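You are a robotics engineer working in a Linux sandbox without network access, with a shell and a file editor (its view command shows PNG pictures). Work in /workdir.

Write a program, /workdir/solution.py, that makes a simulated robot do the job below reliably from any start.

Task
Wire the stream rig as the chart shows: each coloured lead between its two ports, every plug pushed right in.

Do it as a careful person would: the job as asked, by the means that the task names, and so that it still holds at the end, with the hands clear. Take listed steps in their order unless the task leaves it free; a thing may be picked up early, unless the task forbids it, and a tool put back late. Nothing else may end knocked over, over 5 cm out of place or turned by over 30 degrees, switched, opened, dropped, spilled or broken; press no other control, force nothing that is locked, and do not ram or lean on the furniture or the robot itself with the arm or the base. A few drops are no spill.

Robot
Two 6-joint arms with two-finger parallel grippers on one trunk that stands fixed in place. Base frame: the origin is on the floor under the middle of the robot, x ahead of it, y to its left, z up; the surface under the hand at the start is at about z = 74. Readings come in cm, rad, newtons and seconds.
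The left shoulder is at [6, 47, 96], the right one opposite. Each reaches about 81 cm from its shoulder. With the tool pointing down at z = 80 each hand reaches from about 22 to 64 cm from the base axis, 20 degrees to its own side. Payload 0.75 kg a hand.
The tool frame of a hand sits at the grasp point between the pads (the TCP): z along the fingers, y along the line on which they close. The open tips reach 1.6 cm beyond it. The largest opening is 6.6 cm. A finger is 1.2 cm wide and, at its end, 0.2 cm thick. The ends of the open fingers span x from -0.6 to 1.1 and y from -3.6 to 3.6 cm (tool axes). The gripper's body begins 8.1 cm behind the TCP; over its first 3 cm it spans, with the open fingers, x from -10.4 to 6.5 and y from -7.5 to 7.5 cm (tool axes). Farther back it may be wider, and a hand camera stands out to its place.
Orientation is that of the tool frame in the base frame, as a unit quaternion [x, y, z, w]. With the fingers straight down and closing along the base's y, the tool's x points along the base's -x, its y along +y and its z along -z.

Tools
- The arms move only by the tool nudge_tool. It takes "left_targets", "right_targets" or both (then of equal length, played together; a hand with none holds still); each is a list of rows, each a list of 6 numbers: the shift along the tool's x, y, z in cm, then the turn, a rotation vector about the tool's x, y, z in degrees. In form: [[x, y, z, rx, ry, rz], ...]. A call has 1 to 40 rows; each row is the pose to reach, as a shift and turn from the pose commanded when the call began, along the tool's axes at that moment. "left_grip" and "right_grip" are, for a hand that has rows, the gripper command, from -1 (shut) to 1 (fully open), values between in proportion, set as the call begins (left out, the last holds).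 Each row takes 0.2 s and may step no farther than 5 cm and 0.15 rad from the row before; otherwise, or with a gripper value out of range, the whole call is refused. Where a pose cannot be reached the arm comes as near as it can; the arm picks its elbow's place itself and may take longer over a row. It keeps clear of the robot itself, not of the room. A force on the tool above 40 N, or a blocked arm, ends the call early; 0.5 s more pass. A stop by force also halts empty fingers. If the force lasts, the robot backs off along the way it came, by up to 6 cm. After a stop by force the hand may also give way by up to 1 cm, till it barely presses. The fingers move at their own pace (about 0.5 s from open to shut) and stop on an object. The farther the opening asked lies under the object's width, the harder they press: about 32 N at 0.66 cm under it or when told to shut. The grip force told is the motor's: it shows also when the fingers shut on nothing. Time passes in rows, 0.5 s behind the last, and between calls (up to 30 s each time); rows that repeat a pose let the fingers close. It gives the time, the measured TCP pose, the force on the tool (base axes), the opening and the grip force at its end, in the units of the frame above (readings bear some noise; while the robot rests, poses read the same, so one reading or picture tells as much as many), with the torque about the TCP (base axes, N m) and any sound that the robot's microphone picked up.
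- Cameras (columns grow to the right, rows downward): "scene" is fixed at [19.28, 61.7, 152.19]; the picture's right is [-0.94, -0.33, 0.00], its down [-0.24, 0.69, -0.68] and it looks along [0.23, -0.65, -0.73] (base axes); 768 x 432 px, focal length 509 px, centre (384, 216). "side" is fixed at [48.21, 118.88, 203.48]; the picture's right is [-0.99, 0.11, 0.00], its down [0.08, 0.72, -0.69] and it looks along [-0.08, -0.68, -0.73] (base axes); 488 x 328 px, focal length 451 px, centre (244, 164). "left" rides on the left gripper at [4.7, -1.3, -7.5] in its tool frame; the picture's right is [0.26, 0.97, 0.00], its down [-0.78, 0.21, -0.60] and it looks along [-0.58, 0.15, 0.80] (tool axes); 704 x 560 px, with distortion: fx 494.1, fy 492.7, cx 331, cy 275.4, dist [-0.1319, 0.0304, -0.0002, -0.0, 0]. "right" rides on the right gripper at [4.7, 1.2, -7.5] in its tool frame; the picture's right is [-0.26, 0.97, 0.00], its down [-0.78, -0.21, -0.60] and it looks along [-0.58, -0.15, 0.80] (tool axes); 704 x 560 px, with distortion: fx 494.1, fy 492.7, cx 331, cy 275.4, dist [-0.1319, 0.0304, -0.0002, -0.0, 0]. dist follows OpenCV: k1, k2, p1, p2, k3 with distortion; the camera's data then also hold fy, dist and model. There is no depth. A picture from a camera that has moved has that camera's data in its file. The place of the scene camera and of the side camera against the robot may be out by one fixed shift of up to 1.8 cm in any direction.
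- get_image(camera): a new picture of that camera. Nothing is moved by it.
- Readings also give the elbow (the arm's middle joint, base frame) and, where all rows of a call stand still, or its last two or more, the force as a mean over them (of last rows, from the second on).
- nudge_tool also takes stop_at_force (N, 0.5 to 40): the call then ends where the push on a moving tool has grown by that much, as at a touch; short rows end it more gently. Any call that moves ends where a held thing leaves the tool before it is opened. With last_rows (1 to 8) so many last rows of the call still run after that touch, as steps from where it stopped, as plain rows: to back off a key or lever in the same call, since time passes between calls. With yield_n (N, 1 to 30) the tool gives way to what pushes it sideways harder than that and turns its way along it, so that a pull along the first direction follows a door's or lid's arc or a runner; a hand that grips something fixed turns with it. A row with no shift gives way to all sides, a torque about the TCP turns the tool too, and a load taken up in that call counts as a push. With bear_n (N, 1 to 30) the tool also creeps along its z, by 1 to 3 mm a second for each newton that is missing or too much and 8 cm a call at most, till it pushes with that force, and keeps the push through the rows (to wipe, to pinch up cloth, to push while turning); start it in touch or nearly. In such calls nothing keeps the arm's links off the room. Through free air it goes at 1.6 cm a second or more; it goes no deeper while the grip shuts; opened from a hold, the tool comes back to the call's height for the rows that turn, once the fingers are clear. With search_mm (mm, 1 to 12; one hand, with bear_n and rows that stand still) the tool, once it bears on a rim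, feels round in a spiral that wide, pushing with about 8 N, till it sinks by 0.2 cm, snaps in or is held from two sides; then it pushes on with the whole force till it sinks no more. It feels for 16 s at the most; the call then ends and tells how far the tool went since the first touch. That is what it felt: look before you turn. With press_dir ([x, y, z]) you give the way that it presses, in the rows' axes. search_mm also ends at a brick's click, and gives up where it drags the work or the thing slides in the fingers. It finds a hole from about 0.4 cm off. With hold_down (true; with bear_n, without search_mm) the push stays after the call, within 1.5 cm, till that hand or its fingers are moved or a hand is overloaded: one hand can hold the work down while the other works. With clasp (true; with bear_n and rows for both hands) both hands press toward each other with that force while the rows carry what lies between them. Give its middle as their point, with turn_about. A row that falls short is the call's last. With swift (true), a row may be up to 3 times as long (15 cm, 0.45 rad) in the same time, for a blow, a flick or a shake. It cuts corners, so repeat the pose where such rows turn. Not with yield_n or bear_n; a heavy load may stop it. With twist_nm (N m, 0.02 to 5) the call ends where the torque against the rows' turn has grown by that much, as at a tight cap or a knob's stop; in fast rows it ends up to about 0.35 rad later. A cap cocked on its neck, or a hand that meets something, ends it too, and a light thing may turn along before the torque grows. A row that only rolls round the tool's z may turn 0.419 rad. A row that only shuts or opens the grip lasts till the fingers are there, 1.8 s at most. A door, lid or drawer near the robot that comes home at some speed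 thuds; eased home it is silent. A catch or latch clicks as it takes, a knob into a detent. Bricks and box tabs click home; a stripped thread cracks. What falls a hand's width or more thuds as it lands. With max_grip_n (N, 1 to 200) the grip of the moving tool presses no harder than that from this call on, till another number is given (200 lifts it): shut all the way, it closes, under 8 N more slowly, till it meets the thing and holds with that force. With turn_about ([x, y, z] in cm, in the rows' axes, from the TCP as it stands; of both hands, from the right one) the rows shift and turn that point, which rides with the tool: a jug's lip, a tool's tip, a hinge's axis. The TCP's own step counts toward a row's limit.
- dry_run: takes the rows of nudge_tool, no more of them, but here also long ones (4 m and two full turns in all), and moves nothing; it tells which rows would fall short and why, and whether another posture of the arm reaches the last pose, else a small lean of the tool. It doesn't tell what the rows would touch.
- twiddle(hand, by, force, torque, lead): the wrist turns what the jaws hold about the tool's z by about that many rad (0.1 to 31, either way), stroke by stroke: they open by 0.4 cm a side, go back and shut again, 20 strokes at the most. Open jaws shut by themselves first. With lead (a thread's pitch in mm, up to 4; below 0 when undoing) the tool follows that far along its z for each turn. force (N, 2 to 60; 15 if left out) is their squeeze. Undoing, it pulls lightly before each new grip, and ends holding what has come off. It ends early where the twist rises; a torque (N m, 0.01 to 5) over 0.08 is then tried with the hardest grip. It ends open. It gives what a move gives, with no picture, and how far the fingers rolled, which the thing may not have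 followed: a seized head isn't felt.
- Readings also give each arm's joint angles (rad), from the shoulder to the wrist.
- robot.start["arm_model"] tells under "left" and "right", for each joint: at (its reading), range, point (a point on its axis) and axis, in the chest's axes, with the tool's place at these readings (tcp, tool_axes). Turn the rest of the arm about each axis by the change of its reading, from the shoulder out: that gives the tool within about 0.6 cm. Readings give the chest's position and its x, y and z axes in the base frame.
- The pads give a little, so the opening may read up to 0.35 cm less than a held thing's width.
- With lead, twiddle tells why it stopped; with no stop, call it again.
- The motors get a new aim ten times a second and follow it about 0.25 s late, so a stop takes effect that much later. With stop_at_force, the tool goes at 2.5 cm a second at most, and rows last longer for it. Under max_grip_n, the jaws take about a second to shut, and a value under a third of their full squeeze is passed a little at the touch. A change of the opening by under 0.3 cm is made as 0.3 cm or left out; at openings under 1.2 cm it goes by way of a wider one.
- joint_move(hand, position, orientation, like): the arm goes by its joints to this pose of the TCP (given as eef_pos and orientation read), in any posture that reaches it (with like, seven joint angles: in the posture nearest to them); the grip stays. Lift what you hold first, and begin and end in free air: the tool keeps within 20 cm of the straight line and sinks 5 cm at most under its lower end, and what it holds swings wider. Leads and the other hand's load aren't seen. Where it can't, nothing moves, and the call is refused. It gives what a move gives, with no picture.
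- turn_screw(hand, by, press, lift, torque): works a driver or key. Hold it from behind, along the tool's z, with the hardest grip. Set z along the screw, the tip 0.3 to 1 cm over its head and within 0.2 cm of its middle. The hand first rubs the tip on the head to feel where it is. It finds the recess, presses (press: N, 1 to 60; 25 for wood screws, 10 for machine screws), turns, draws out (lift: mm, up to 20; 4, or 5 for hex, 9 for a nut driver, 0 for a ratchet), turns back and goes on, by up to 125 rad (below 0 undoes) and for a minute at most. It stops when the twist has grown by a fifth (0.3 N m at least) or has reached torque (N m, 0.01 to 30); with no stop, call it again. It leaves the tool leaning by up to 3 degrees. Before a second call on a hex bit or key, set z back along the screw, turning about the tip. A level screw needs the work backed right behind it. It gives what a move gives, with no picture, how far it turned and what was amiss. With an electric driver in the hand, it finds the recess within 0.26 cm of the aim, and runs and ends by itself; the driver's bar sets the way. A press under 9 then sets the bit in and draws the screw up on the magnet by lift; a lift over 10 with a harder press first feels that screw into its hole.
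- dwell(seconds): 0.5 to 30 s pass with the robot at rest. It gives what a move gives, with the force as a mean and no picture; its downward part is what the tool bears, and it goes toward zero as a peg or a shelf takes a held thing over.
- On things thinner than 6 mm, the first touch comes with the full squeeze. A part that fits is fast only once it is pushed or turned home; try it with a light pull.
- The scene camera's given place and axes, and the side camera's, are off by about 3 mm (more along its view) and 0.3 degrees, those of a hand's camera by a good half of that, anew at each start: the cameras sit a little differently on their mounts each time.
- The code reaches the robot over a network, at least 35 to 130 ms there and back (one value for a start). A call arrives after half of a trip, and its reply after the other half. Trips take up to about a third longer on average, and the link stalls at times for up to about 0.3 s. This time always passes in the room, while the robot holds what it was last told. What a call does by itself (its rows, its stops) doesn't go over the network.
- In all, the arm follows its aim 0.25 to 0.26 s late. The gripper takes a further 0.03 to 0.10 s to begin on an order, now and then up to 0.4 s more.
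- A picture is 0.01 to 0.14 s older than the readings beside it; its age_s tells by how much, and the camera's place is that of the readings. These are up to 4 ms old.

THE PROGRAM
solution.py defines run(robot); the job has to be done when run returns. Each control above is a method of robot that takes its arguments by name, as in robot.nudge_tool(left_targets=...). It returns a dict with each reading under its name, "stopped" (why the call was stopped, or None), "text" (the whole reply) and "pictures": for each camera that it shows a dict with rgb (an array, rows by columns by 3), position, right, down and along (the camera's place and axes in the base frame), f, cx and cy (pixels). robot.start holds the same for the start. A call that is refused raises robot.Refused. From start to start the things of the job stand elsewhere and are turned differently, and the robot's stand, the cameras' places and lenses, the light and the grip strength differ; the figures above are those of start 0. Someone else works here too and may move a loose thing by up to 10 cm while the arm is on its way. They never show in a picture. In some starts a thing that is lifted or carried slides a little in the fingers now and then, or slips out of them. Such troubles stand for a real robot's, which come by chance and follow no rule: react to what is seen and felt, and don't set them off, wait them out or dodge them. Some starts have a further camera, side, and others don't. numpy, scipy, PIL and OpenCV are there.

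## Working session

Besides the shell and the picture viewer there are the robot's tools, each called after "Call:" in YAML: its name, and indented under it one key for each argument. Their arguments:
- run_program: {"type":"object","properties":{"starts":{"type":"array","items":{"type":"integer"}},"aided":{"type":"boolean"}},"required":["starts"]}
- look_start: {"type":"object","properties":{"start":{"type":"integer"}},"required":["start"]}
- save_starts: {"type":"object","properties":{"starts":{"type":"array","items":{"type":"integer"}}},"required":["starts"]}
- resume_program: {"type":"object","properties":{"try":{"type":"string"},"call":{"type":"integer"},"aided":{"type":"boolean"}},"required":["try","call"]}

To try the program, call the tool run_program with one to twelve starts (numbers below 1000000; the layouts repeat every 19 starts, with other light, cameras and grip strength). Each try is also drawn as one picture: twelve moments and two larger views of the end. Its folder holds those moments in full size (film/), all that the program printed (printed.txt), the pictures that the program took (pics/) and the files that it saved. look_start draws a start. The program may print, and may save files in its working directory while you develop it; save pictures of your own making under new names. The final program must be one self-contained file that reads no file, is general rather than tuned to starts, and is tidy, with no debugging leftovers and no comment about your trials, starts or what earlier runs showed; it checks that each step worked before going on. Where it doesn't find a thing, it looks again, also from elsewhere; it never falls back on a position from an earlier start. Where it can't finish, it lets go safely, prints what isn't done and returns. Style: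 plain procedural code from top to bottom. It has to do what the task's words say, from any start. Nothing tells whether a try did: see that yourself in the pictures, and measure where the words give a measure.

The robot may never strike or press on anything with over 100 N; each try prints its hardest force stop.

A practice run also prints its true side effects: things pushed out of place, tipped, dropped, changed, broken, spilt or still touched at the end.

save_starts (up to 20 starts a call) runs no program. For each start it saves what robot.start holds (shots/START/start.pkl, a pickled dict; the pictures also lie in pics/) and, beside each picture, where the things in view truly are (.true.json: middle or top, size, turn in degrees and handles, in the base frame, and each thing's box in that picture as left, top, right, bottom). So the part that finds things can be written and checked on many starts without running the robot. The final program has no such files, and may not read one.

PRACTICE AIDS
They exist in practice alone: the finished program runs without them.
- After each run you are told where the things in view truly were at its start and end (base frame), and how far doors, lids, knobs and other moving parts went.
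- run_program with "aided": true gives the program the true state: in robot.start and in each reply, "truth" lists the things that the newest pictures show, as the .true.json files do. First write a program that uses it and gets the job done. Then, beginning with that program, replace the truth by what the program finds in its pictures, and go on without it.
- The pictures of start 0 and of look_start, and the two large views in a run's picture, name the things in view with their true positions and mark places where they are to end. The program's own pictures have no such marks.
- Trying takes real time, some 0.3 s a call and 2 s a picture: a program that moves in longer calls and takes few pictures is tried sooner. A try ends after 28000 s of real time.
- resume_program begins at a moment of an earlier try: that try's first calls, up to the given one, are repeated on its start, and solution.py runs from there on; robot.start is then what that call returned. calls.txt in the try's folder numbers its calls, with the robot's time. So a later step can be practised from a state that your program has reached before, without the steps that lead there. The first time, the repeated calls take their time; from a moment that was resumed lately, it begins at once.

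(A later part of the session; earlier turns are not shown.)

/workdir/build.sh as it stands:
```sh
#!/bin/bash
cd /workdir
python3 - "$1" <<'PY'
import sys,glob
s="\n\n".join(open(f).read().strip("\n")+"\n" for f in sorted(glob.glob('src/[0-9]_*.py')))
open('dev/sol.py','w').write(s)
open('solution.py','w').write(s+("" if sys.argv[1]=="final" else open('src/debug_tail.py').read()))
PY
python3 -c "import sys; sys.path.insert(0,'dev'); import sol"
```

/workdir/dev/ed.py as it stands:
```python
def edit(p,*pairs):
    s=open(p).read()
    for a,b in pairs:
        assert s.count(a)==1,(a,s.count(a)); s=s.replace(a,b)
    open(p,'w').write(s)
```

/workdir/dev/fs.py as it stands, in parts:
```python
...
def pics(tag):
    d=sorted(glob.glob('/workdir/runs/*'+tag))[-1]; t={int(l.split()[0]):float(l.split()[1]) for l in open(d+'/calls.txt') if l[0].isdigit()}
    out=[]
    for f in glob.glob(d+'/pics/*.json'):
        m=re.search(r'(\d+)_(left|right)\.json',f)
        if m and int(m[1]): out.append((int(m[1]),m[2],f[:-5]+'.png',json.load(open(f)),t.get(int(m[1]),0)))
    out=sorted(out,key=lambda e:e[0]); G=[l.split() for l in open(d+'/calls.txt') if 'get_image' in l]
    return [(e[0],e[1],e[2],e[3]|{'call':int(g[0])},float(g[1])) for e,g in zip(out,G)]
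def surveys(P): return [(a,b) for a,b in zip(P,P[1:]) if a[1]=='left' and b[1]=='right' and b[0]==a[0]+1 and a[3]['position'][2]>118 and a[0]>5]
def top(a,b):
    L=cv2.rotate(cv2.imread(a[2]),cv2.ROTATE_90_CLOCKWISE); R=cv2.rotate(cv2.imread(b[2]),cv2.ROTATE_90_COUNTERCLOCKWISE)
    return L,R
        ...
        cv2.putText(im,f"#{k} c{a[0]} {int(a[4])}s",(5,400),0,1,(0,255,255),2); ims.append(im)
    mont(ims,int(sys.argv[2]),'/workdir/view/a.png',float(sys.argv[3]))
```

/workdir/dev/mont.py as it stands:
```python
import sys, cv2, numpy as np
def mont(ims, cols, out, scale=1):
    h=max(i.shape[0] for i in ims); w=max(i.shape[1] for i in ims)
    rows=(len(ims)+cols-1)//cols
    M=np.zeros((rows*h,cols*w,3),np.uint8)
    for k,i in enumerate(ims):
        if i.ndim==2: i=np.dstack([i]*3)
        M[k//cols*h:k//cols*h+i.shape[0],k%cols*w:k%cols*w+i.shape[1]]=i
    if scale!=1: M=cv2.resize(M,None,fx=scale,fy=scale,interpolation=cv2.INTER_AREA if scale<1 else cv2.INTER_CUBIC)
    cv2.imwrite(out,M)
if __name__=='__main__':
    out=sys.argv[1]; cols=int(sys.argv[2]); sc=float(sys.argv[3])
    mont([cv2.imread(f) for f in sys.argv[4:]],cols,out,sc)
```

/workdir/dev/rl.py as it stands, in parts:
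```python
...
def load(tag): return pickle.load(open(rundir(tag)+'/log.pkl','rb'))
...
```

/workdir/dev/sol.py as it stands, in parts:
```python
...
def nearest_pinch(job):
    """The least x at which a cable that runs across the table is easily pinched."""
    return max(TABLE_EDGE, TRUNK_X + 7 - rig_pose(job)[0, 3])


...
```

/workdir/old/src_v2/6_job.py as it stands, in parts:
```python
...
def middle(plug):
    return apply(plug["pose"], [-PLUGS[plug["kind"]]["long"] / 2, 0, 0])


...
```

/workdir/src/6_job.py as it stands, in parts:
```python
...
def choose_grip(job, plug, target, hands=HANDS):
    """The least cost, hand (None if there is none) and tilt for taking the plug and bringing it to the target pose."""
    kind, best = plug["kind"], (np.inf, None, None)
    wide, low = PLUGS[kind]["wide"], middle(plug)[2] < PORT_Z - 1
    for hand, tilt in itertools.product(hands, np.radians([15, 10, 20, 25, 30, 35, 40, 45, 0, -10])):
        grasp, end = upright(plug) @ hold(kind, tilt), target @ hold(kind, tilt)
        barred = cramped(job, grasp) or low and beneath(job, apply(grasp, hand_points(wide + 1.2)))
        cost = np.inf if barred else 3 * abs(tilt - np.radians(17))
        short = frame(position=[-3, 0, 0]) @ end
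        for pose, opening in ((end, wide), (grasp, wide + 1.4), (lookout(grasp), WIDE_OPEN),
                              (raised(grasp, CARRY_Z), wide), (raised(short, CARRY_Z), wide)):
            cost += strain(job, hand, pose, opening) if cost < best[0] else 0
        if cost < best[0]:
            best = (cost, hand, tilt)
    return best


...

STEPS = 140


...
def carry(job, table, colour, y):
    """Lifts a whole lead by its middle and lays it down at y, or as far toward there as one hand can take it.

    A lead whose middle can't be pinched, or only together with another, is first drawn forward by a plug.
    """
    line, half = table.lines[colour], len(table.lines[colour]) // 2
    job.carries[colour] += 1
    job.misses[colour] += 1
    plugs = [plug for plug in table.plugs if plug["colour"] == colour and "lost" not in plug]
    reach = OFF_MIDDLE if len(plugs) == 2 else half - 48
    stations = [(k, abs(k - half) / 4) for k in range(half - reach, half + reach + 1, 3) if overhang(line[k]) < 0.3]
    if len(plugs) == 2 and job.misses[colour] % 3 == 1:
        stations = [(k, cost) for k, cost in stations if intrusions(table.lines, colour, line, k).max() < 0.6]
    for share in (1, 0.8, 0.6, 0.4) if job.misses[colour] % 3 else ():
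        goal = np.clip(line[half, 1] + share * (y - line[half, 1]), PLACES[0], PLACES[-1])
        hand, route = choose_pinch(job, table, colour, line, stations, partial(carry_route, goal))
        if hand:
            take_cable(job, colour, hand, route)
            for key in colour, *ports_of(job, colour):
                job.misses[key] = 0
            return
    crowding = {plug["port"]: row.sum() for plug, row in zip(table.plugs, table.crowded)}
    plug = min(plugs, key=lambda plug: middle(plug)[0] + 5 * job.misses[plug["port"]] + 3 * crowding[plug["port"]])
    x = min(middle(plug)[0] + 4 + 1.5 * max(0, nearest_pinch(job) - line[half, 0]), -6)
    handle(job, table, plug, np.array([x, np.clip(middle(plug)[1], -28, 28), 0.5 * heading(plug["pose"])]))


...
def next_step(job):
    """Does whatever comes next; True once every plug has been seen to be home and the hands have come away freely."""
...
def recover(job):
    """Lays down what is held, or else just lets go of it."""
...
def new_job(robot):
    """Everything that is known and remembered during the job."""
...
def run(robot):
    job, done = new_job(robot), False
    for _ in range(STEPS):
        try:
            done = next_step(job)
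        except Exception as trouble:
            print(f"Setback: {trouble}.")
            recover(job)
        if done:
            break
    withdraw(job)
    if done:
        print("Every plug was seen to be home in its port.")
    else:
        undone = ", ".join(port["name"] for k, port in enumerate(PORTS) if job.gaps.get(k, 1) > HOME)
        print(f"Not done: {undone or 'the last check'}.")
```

```bash
cd /workdir/dev && python3 - <<'PY'
from fs import *
S=surveys(pics('052_start128')); n=len(S); ims=[]
for k in list(range(n-40,n-24))+[n-20,n-15,n-10,n-6,n-4,n-3,n-2,n-1]:
    a,b=S[k]; L,R=top(a,b); im=np.uint8(255*(R[200:580,60:540]/255)**.75)
    cv2.putText(im,f"#{k} {int(a[4])}s",(5,370),0,.8,(0,255,255),2); ims.append(im)
mont(ims,6,'/workdir/view/a.png',0.68)
PY
```

```text
(no output)
```

View /workdir/view/a.png

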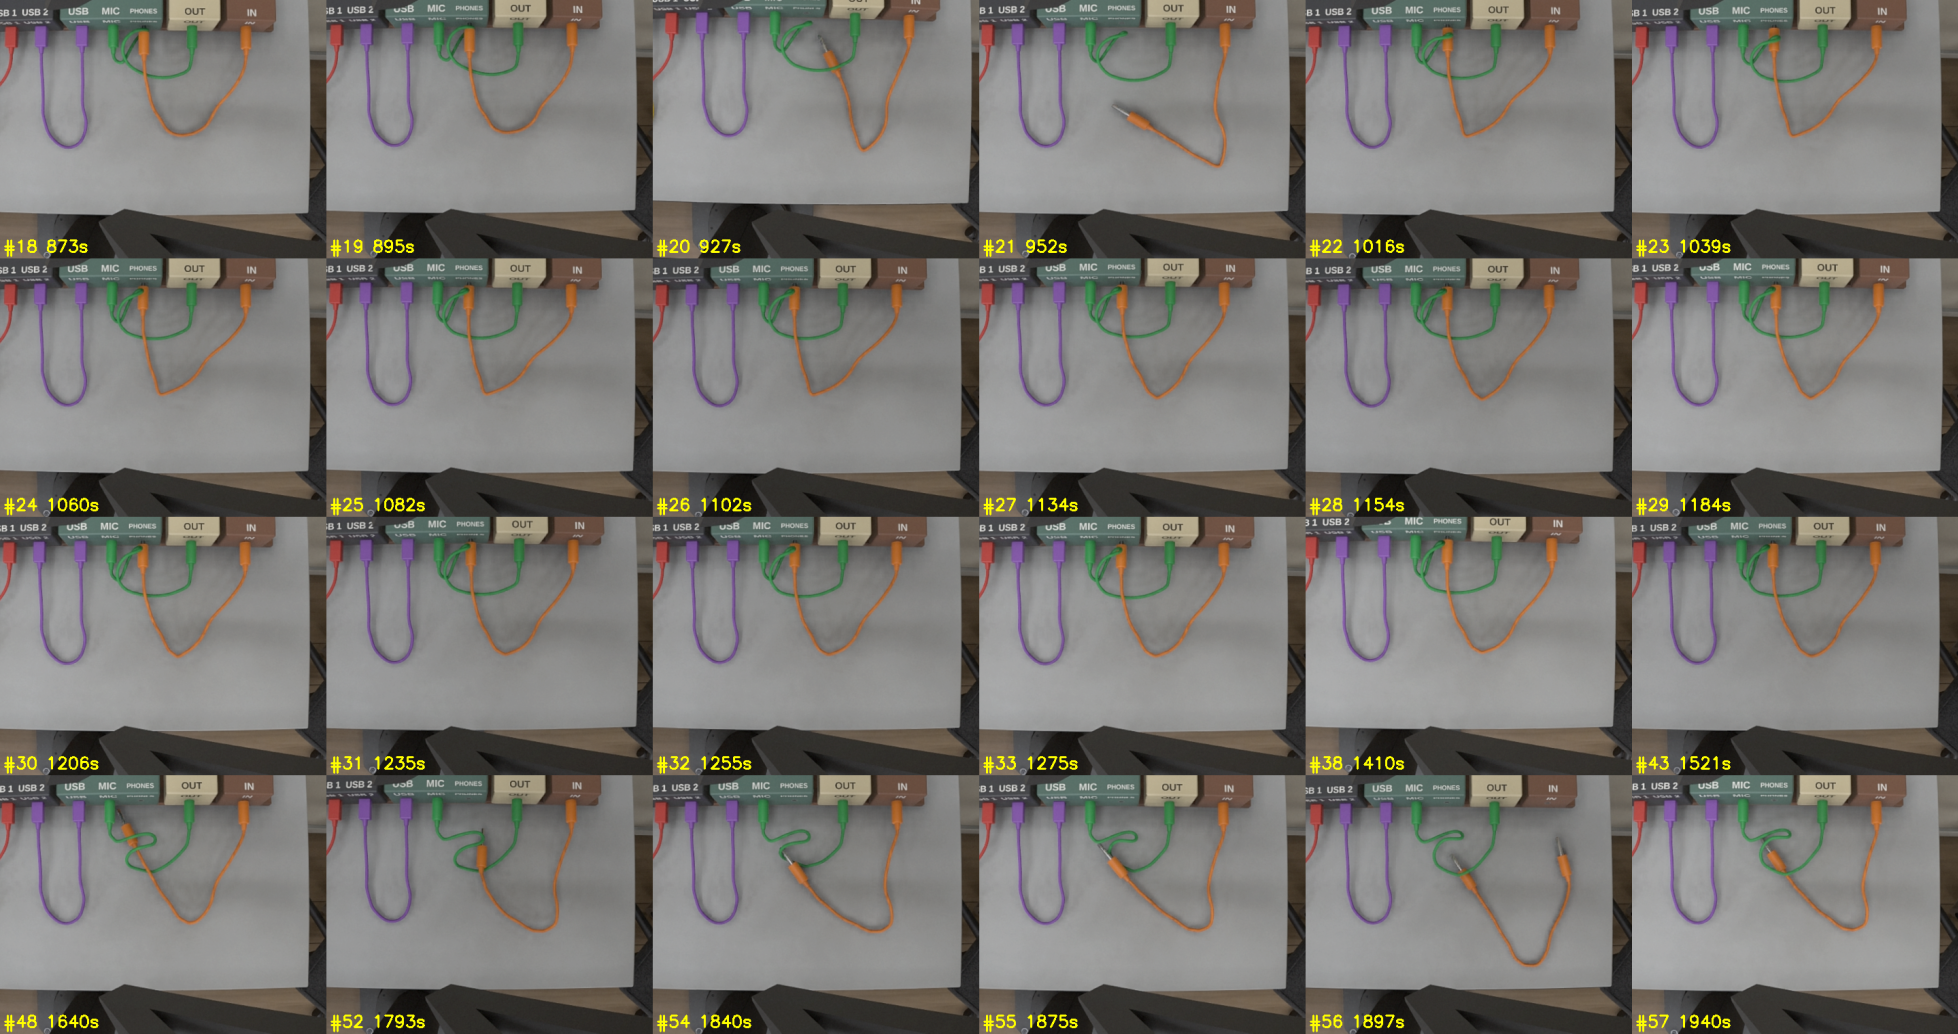

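```bash
cd /workdir && PYTHONPATH=dev python3 - <<'PY'
from ed import edit
edit('src/6_job.py',
("np.radians([15, 10, 20, 25, 30, 35, 40, 45, 0, -10])", "np.radians([15, 10, 20, 25, 30, 35, 40, 45, 0, -10, -20, -30])"),
("    x = min(middle(plug)[0] + 4 + 1.5 * max(0, nearest_pinch(job) - line[half, 0]), -6)",
 "    x = min(middle(plug)[0] + np.clip(4 + 1.5 * (nearest_pinch(job) - line[half, 0]), 4, 12), -6)"),
("STEPS = 140\n", "# The job is given up after so many steps in all, or so many setbacks in a row.\nSTEPS, PATIENCE = 140, 40\n"),
("""    job, done = new_job(robot), False
    for _ in range(STEPS):
        try:
            done = next_step(job)
        except Exception as trouble:
            print(f"Setback: {trouble}.")
            recover(job)
        if done:
""", """    job, done, setbacks = new_job(robot), False, 0
    for _ in range(STEPS):
        try:
            done, setbacks = next_step(job), 0
        except Exception as trouble:
            print(f"Setback: {trouble}.")
            setbacks += 1
            recover(job)
        if done or setbacks == PATIENCE:
"""))
PY
./build.sh dbg; awk '$2>=955 && $2<=982' runs/052_start120/calls.txt
```

```text
635 957.7 s nudge_tool
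636 957.8 s get_image
637 958.5 s get_image
638 965.6 s nudge_tool
639 966.6 s nudge_tool
640 967.7 s nudge_tool
641 968.5 s nudge_tool
642 970.7 s nudge_tool
643 971.6 s nudge_tool
644 973.4 s nudge_tool
645 974.6 s nudge_tool
646 975.6 s nudge_tool
647 979.0 s nudge_tool
648 979.1 s get_image
649 979.8 s get_image
```

Call:
resume_program:
  try: "052_start120"
  call: 635
  aided: false

```text
start 120: the program ran to its end; ended at 3285 s after 1427 calls; force stops 15, the hardest at 44 N; side effects: none; picture: runs/053_start120/film.png
truly, at the start (base frame, cm): blue lead middle [26.9, 25.7, 74.3]; blue plug middle [37.2, 28.8, 74.7], turned -88.0 degrees; blue plug middle [37.4, 23.6, 74.7], turned -88.0 degrees; red lead middle [35.7, 31.2, 74.4]; red plug middle [46.0, 31.4, 74.5], turned -104.0 degrees; red plug middle [44.7, 26.3, 74.5], turned -104.0 degrees; black lead middle [36.1, 16.0, 74.3]; black plug middle [46.1, 18.4, 74.6], turned -91.0 degrees; black plug middle [46.0, 13.2, 74.6], turned -91.0 degrees; purple lead middle [34.4, 2.6, 74.3]; purple plug middle [43.5, 7.6, 74.5], turned -75.0 degrees; purple plug middle [44.8, 2.6, 74.5], turned -75.0 degrees; yellow lead middle [27.2, -1.0, 74.4]; yellow plug middle [37.6, -2.1, 74.7], turned -108.0 degrees; yellow plug middle [35.8, -7.0, 74.7], turned -112.0 degrees; orange lead middle [33.9, -10.4, 74.3]
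truly, at the end (base frame, cm): blue lead middle [38.9, 31.7, 76.3]; blue plug middle [47.6, 42.2, 78.0], turned -90.0 degrees; blue plug middle [47.6, 21.4, 78.0], turned -89.0 degrees; red lead middle [39.1, 17.3, 76.7]; red plug middle [47.2, 6.6, 78.0], turned 90.0 degrees; red plug middle [47.2, 27.4, 78.1], turned 91.0 degrees; black lead middle [37.4, 35.2, 76.7]; black plug middle [47.2, 37.8, 78.1], turned -90.0 degrees; black plug middle [47.2, 31.8, 78.0], turned -92.0 degrees; purple lead middle [37.2, -0.4, 77.0]; purple plug middle [47.2, 2.2, 77.9], turned -89.0 degrees; purple plug middle [47.2, -3.8, 78.0], turned -90.0 degrees; yellow lead middle [37.5, 13.7, 78.7]; yellow plug middle [47.6, 17.0, 78.0], turned -90.0 degrees; yellow plug middle [47.6, 11.0, 78.0], turned -90.0 degrees; orange lead middle [38.2, -20.2, 78.8]
 the measured one.
Setback: stopped in row 5 (right hand): the force on the tool passed its limit at 40 N (the readings are from after the stop); the commanded pose is now the measured one.
Setback: the blue cable was not pinched properly.
Setback: the blue plug is not where it was seen.
Setback: the black plug is not where it was seen.
Setback: the orange plug is not where it was seen.
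Setback: the black plug is not where it was seen.
Setback: the orange plug is not where it was seen.
Setback: the orange cable was not pinched properly.
Setback: the orange cable was not pinched properly.
Setback: the orange plug is not where it was seen.
Setback: the orange plug is not where it was seen.
Setback: the blue cable was not pinched properly.
Setback: the orange plug is not where it was seen.
Setback: the blue cable was not pinched properly.
Setback: the black cable was not pinched properly.
Setback: the black cable was not pinched properly.
Setback: the blue cable was not pinched properly.
Setback: the green plug is not where it was seen.
Setback: the green plug is not where it was seen.
Setback: the black cable was not pinched properly.
Setback: the black cable was not pinched properly.
Setback: the black cable was not pinched properly.
Setback: the blue cable was not pinched properly.
Setback: the black cable was not pinched properly.
Setback: the blue cable was not pinched properly.
Setback: the blue cable was not pinched properly.
Setback: the blue cable was not pinched properly.
Setback: the blue cable was not pinched properly.
Setback: the black cable was not pinched properly.
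Setback: the blue cable was not pinched properly.
Setback: the blue cable was not pinched properly.
Setback: the blue cable was not pinched properly.
Setback: a finger landed on something beside the black plug.
Setback: stopped in row 5 (left hand): the force on the tool passed its limit at 40 N (the readings are from after the stop); the commanded pose is now the measured one.
Setback: the yellow cable was not pinched properly.
Setback: the yellow plug is not where it was seen.
Setback: the yellow cable was not pinched properly.
Setback: stopped in row 3 (left hand): the held thing left the tool; the commanded pose is now the measured one.
Setback: the yellow plug is not where it was seen.
Setback: the yellow cable was not pinched properly.
Setback: a finger landed on something beside the yellow plug.
Every plug was seen to be home in its port.
real 2380s cpu 459s pics 272 rss 337
```

```bash
cd /workdir && grep -E "^==|!! AMISS|   take |   put |   pinch|shove|loose" runs/053_start120/trace.txt | cut -c1-210 | head -60; echo ...; grep -E "^==|   take |   put " runs/053_start120/trace.txt | grep -A2 -E "^== [0-9]+s (R|carry red)" | cut -c1-100 | head -50; diff old/sol_052.py dev/sol.py
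```

```text
   loose K(-0.7,31.6,-0;0.83) K(-0.6,25.1,-1;0.76) B(-0.5,14.0,-1;0.86) B(-0.5,36.2,2;0.85) G(-0.8,-26.9,0;0.85) G(-0.7,-14.8,0;0.83) O(-0.8,-35.2,0;0.86) O(-0.7,-19.5,0;0.83) P(-0.7,-10.0,1;0.86) P(-0.7,-3.5,2
   loose K(-0.7,31.6,-0;0.62) K(-0.6,25.1,-1;0.62) B(-0.5,14.0,-1;0.62) B(-0.5,36.2,2;0.62) G(-0.8,-26.9,0;0.62) G(-0.7,-14.8,0;0.62) O(-0.8,-35.2,0;0.62) O(-0.7,-19.5,0;0.62) P(-0.7,-10.0,1;0.62) P(-0.7,-3.5,2
   loose K(-0.7,31.6,-0;0.62) K(-0.6,25.1,-1;0.62) B(-0.5,36.2,2;0.62) G(-0.8,-26.9,0;0.62) G(-0.7,-14.8,0;0.62) O(-0.8,-35.2,0;0.62) O(-0.7,-19.5,0;0.62) P(-0.7,-10.0,1;0.62) P(-0.7,-3.5,2;0.62) R(-25.0,9.3,46
   loose K(-0.7,31.6,-0;0.62) K(-0.6,25.1,-1;0.62) B(-0.5,36.2,2;0.62) G(-0.8,-26.9,0;0.62) G(-0.7,-14.8,0;0.62) O(-0.8,-35.2,0;0.62) O(-0.7,-19.5,0;0.62) P(-0.7,-10.0,1;0.62) P(-0.7,-3.5,2;0.62) R(-25.0,9.3,46
   loose K(-0.7,31.6,-0;0.62) K(-0.6,25.1,-1;0.62) B(-0.5,36.2,2;0.62) O(-0.8,-35.2,0;0.62) O(-0.7,-19.5,0;0.62) P(-0.7,-10.0,1;0.62) P(-0.7,-3.5,2;0.62) R(-25.0,9.3,46;0.62) lacking ['blue', 'green', 'red', 'y
   loose K(-0.7,31.6,-0;0.62) K(-0.6,25.1,-1;0.62) B(-0.5,36.2,2;0.62) O(-0.8,-35.2,0;0.62) O(-0.7,-19.5,0;0.62) P(-0.7,-10.0,1;0.62) P(-0.7,-3.5,2;0.62) R(-25.0,9.3,46;0.62) lacking ['blue', 'green', 'red', 'y
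   loose K(-0.7,31.6,-0;0.62) K(-0.6,25.1,-1;0.62) B(-0.5,36.2,2;0.62) O(-0.8,-35.2,0;0.62) O(-0.7,-19.5,0;0.62) P(-0.7,-10.0,1;0.62) P(-0.7,-3.5,2;0.62) R(-25.0,9.3,46;0.62) lacking ['blue', 'green', 'red', 'y
== 1032s carry red -37,-3>9
== 1032s Rl(-25.0,9.3,46;0.62)
   take left -20 [0.7 0.7] 0.2
   put -14.5,7.3,23
   loose K(-0.6,31.5,0;0.83) K(-0.6,25.1,-1;0.77) B(-0.5,36.2,2;0.86) B(-0.5,13.9,-1;0.85) G(-0.8,-26.9,-0;0.86) G(-0.7,-14.8,1;0.77) O(-0.8,-35.3,-0;0.86) O(-0.7,-19.6,0;0.84) P(-0.7,-3.6,2;0.86) P(-0.6,-10.1,
   loose K(-0.6,31.5,0;0.62) K(-0.6,25.1,-1;0.62) B(-0.5,36.2,2;0.62) B(-0.5,13.9,-1;0.62) G(-0.8,-26.9,-0;0.62) G(-0.7,-14.8,1;0.62) O(-0.8,-35.3,-0;0.62) O(-0.7,-19.6,0;0.62) P(-0.7,-3.6,2;0.62) P(-0.6,-10.1,
   loose K(-0.6,31.5,0;0.62) K(-0.6,25.1,-1;0.62) B(-0.5,36.2,2;0.62) G(-0.8,-26.9,-0;0.62) G(-0.7,-14.8,1;0.62) O(-0.8,-35.3,-0;0.62) O(-0.7,-19.6,0;0.62) P(-0.7,-3.6,2;0.62) P(-0.6,-10.1,1;0.62) R(-15.7,6.8,1
   loose K(-0.6,31.5,0;0.62) K(-0.6,25.1,-1;0.62) B(-0.5,36.2,2;0.62) G(-0.8,-26.9,-0;0.62) G(-0.7,-14.8,1;0.62) O(-0.8,-35.3,-0;0.62) O(-0.7,-19.6,0;0.62) P(-0.6,-10.1,1;0.62) R(-15.7,6.8,19;0.62) lacking ['bl
   loose K(-0.6,31.5,0;0.62) K(-0.6,25.1,-1;0.62) B(-0.5,36.2,2;0.62) G(-0.8,-26.9,-0;0.62) G(-0.7,-14.8,1;0.62) O(-0.8,-35.3,-0;0.62) O(-0.7,-19.6,0;0.62) P(-0.6,-10.1,1;0.62) R(-15.7,6.8,19;0.62) lacking ['bl
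   loose K(-0.6,31.5,0;0.62) K(-0.6,25.1,-1;0.62) B(-0.5,36.2,2;0.62) G(-0.8,-26.9,-0;0.62) G(-0.7,-14.8,1;0.62) O(-0.8,-35.3,-0;0.62) O(-0.7,-19.6,0;0.62) P(-0.6,-10.1,1;0.62) R(-15.7,6.8,19;0.62) lacking ['bl
   loose K(-0.6,31.5,0;0.62) K(-0.6,25.1,-1;0.62) B(-0.5,36.2,2;0.62) G(-0.7,-14.8,1;0.62) O(-0.8,-35.3,-0;0.62) O(-0.7,-19.6,0;0.62) P(-0.6,-10.1,1;0.62) R(-15.7,6.8,19;0.62) lacking ['blue', 'green', 'purple'
== 1082s carry red -31,7>7
   pinch left [-26.89   4.61   1.56] [-26.     6.14   2.56] off 24
   loose K(-0.6,31.6,0;0.82) K(-0.6,25.1,-1;0.80) B(-0.5,36.2,2;0.85) B(-0.5,14.0,-1;0.85) G(-0.8,-26.9,-0;0.86) G(-0.7,-14.8,-0;0.83) O(-0.7,-19.5,0;0.84) O(-0.8,-35.3,0;0.83) P(-0.7,-3.5,2;0.86) P(-0.7,-10.0,
== 1122s carry purple -18,-8>-4
   pinch left [-17.5   -7.49   1.6 ] [-25.97  -4.84   2.6 ] off -1
   loose K(-0.6,31.5,0;0.83) K(-0.5,25.1,-1;0.77) B(-0.5,36.2,2;0.86) B(-0.5,14.0,-1;0.85) G(-0.8,-26.9,-0;0.86) G(-0.8,-14.8,1;0.83) O(-0.8,-35.3,0;0.85) O(-0.7,-19.5,0;0.84) P(-9.0,-6.4,7;0.99) P(-9.8,-1.8,5;
== 1161s carry green -16,-21>-14
   pinch right [-16.27 -20.5    1.6 ] [-25.99 -13.12   2.6 ] off -1
!! AMISS stopped in row 2 (right hand): the force on the tool passed its limit at 40 N (the readings are from after the stop); the commanded pose is now the measured one
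!! AMISS stopped in row 5 (right hand): the force on the tool passed its limit at 40 N (the readings are from after the stop); the commanded pose is now the measured one
!! AMISS stopped in row 4 (right hand): the force on the tool passed its limit at 44 N (the readings are from after the stop); the commanded pose is now the measured one
   loose K(-0.6,31.6,0;0.82) K(-0.6,25.1,-1;0.79) B(-0.5,36.3,3;0.86) B(-0.4,14.0,-1;0.85) G(-0.8,-14.8,-0;0.86) G(-0.8,-26.9,-0;0.85) O(-0.7,-35.3,-0;0.86) O(-0.7,-19.5,0;0.84) P(-9.0,-6.4,7;0.99) P(-9.8,-1.8,
== 1190s carry green -17,-21>-14
   pinch right [-16.85 -21.01   1.6 ] [-25.98 -14.19   2.6 ] off 1
!! AMISS stopped in row 3 (right hand): the force on the tool passed its limit at 40 N (the readings are from after the stop); the commanded pose is now the measured one
   loose K(-0.6,31.5,1;0.84) K(-0.6,25.1,-1;0.80) B(-0.4,14.0,-1;0.86) B(-0.5,36.2,2;0.85) G(-0.9,-26.9,-0;0.86) G(-0.9,-14.8,0;0.85) O(-0.8,-35.3,0;0.84) O(-0.7,-19.5,0;0.84) P(-9.8,-1.9,3;0.99) P(-9.0,-6.5,6;
== 1224s carry green -17,-21>-14
== 1224s Gl(-0.9,-14.8,0;0.85)
!! AMISS the green plug is not where it was seen
   loose K(-0.6,31.5,1;0.84) K(-0.6,25.1,-1;0.78) B(-0.5,36.2,2;0.86) B(-0.5,14.0,-1;0.85) G(-0.9,-26.9,-0;0.85) G(-0.8,-14.8,1;0.60) O(-0.8,-35.2,0;0.86) O(-0.7,-19.5,0;0.84) P(-9.0,-6.4,7;0.99) P(-9.8,-1.9,3;
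== 1237s carry blue -15,25>18
   pinch left [-14.69  26.58   1.74] [-26.07  17.84   2.74] off -8
!! AMISS stopped in row 4 (left hand): the force on the tool passed its limit at 42 N (the readings are from after the stop); the commanded pose is now the measured one
   loose K(-0.7,31.6,1;0.84) K(-0.6,25.1,-1;0.80) B(-0.8,14.2,-7;0.85) B(-0.8,36.1,8;0.85) G(-0.9,-26.8,-0;0.86) G(-0.8,-14.8,1;0.60) O(-0.8,-35.2,0;0.85) O(-0.7,-19.5,-0;0.84) P(-9.8,-1.8,6;0.99) P(-9.0,-6.5,6
== 1263s carry green -17,-21>-14
   pinch right [-16.78 -20.94   1.6 ] [-26.1  -14.74   2.6 ] off -1
!! AMISS stopped in row 3 (right hand): the force on the tool passed its limit at 40 N (the readings are from after the stop); the commanded pose is now the measured one
!! AMISS stopped in row 6 (right hand): the force on the tool passed its limit at 42 N (the readings are from after the stop); the commanded pose is now the measured one
!! AMISS stopped in row 4 (right hand): the force on the tool passed its limit at 43 N (the readings are from after the stop); the commanded pose is now the measured one
   loose K(-0.7,31.5,1;0.83) K(-0.6,25.1,-1;0.75) B(-0.8,36.1,6;0.86) B(-0.8,14.2,-7;0.85) G(-1.0,-26.9,-0;0.84) G(-0.9,-14.8,0;0.60) O(-0.8,-35.3,0;0.86) O(-0.7,-19.5,0;0.84) P(-9.8,-1.9,3;0.99) P(-9.0,-6.4,7;
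== 1297s carry blue -16,26>18
   pinch left [-15.06  22.69   1.6 ] [-26.16  18.73   2.6 ] off 17
!! AMISS the blue cable was not pinched properly
   loose K(-0.7,31.6,1;0.83) K(-0.6,25.1,-1;0.80) B(-0.8,36.1,7;0.86) B(-0.8,14.2,-7;0.86) G(-0.9,-26.9,0;0.85) G(-0.9,-14.8,0;0.60) O(-0.8,-35.3,0;0.86) O(-0.7,-19.5,0;0.84) P(-9.0,-6.5,6;0.99) P(-9.8,-1.8,5;0
== 1321s carry green -16,-22>-14
   pinch right [-16.44 -22.69   1.6 ] [-26.11 -16.02   2.6 ] off 2
!! AMISS stopped in row 4 (right hand): the force on the tool passed its limit at 40 N (the readings are from after the stop); the commanded pose is now the measured one
   loose K(-0.7,31.6,0;0.83) K(-0.6,25.2,-1;0.78) B(-0.8,14.2,-7;0.86) B(-0.8,36.1,8;0.85) G(-1.0,-26.9,-0;0.84) G(-1.0,-14.8,0;0.60) O(-0.8,-35.3,-0;0.86) O(-0.7,-19.5,0;0.84) P(-9.8,-1.8,5;0.99) P(-9.0,-6.4,7
== 1354s carry green -16,-22>-14
== 1354s Gr(-1.0,-26.9,-0;0.84)
!! AMISS the green plug is not where it was seen
   loose K(-0.7,31.6,0;0.83) K(-0.6,25.2,-1;0.78) B(-0.8,14.2,-7;0.86) B(-0.8,36.1,7;0.85) G(-1.0,-26.9,-0;0.60) G(-0.9,-14.8,-0;0.60) O(-0.8,-35.3,-0;0.86) O(-0.7,-19.5,0;0.84) P(-9.0,-6.4,7;0.99) P(-9.8,-1.8,
...
== 1032s carry red -37,-3>9
== 1032s Rl(-25.0,9.3,46;0.62)
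   take left -20 [0.7 0.7] 0.2
   put -14.5,7.3,23
== 1082s carry red -31,7>7
== 1122s carry purple -18,-8>-4
== 1161s carry green -16,-21>-14
--
== 2770s carry red -27,11>18
== 2809s carry yellow -18,6>32
== 2837s carry yellow -19,5>0
--
== 2990s carry red -18,19>18
== 3020s Yl(-8.7,1.5,2;0.84)
   take left 15 [0.45 0.7 ] 0.2
--
== 3165s Rr(-10.1,13.4,-14;0.99)
   take left 10 [0.7 0.7] 0.2
== 3206s Rl(-10.3,21.5,63;0.99)
   take left 15 [0.7 0.7] 0.2
== 3244s push_again 0 0.18229498708108988
1366c1366
<     for hand, tilt in itertools.product(hands, np.radians([15, 10, 20, 25, 30, 35, 40, 45, 0, -10])):
---
>     for hand, tilt in itertools.product(hands, np.radians([15, 10, 20, 25, 30, 35, 40, 45, 0, -10, -20, -30])):
1903c1903,1904
< STEPS = 140
---
> # The job is given up after so many steps in all, or so many setbacks in a row.
> STEPS, PATIENCE = 140, 40
1947c1948
<     x = min(middle(plug)[0] + 4 + 1.5 * max(0, nearest_pinch(job) - line[half, 0]), -6)
---
>     x = min(middle(plug)[0] + np.clip(4 + 1.5 * (nearest_pinch(job) - line[half, 0]), 4, 12), -6)
2040c2041
<     job, done = new_job(robot), False
---
>     job, done, setbacks = new_job(robot), False, 0
2043c2044
<             done = next_step(job)
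---
>             done, setbacks = next_step(job), 0
2045a2047
>             setbacks += 1
2047c2049
<         if done:
---
>         if done or setbacks == PATIENCE:
```

```bash
cd /workdir && python3 - <<'PY'
import glob,os
R=[]
for d in sorted(glob.glob('runs/0[3-5]*_start*')):
    try: p=open(d+'/printed.txt').read(); L=[l.split() for l in open(d+'/calls.txt') if l[0].isdigit()]
    except Exception: continue
    if 'Every plug was seen' in p: R.append((float(L[-1][1]),d[5:]))
R.sort(); print(len(R), R[len(R)//2], R[-8:])
PY
```

```text
93 (1020.4, '044_start39') [(1535.2, '051_start126'), (1595.7, '051_start84'), (1608.5, '032_start48'), (1615.2, '052_start114'), (1849.5, '050_start60'), (2009.0, '052_start128'), (3209.7, '036_start67'), (3284.6, '053_start120')]
```

```bash
cd /workdir && PYTHONPATH=dev python3 - <<'PY'
from ed import edit
edit('src/6_job.py',
("# The job is given up after so many steps in all, or so many setbacks in a row.\nSTEPS, PATIENCE = 140, 40\n",
 "# The job is given up after so many seconds, or after so many setbacks in a row.\nTIME_LIMIT, PATIENCE = 3300, 40\n"),
("    for _ in range(STEPS):\n", """    while not done and setbacks < PATIENCE and job.reading["clock"] < robot.start["clock"] + TIME_LIMIT:\n"""),
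("""        if done or setbacks == PATIENCE:
            break
""", ""))
PY
./build.sh final && awk 'length>120{print FILENAME": "FNR}' solution.py; grep -n "STEPS" solution.py; tail -18 solution.py; python3 -c "
import pickle,glob; s=pickle.load(open(sorted(glob.glob('shots/*/start.pkl'))[0],'rb')); print(s['clock'])"
```

```text
        pushes=Counter(), searches=0, blanks=defaultdict(list), slips=defaultdict(list), laid=defaultdict(list))


def run(robot):
    job, done, setbacks = new_job(robot), False, 0
    while not done and setbacks < PATIENCE and job.reading["clock"] < robot.start["clock"] + TIME_LIMIT:
        try:
            done, setbacks = next_step(job), 0
        except Exception as trouble:
            print(f"Setback: {trouble}.")
            setbacks += 1
            recover(job)
    withdraw(job)
    if done:
        print("Every plug was seen to be home in its port.")
    else:
        undone = ", ".join(port["name"] for k, port in enumerate(PORTS) if job.gaps.get(k, 1) > HOME)
        print(f"Not done: {undone or 'the last check'}.")
0.0
```

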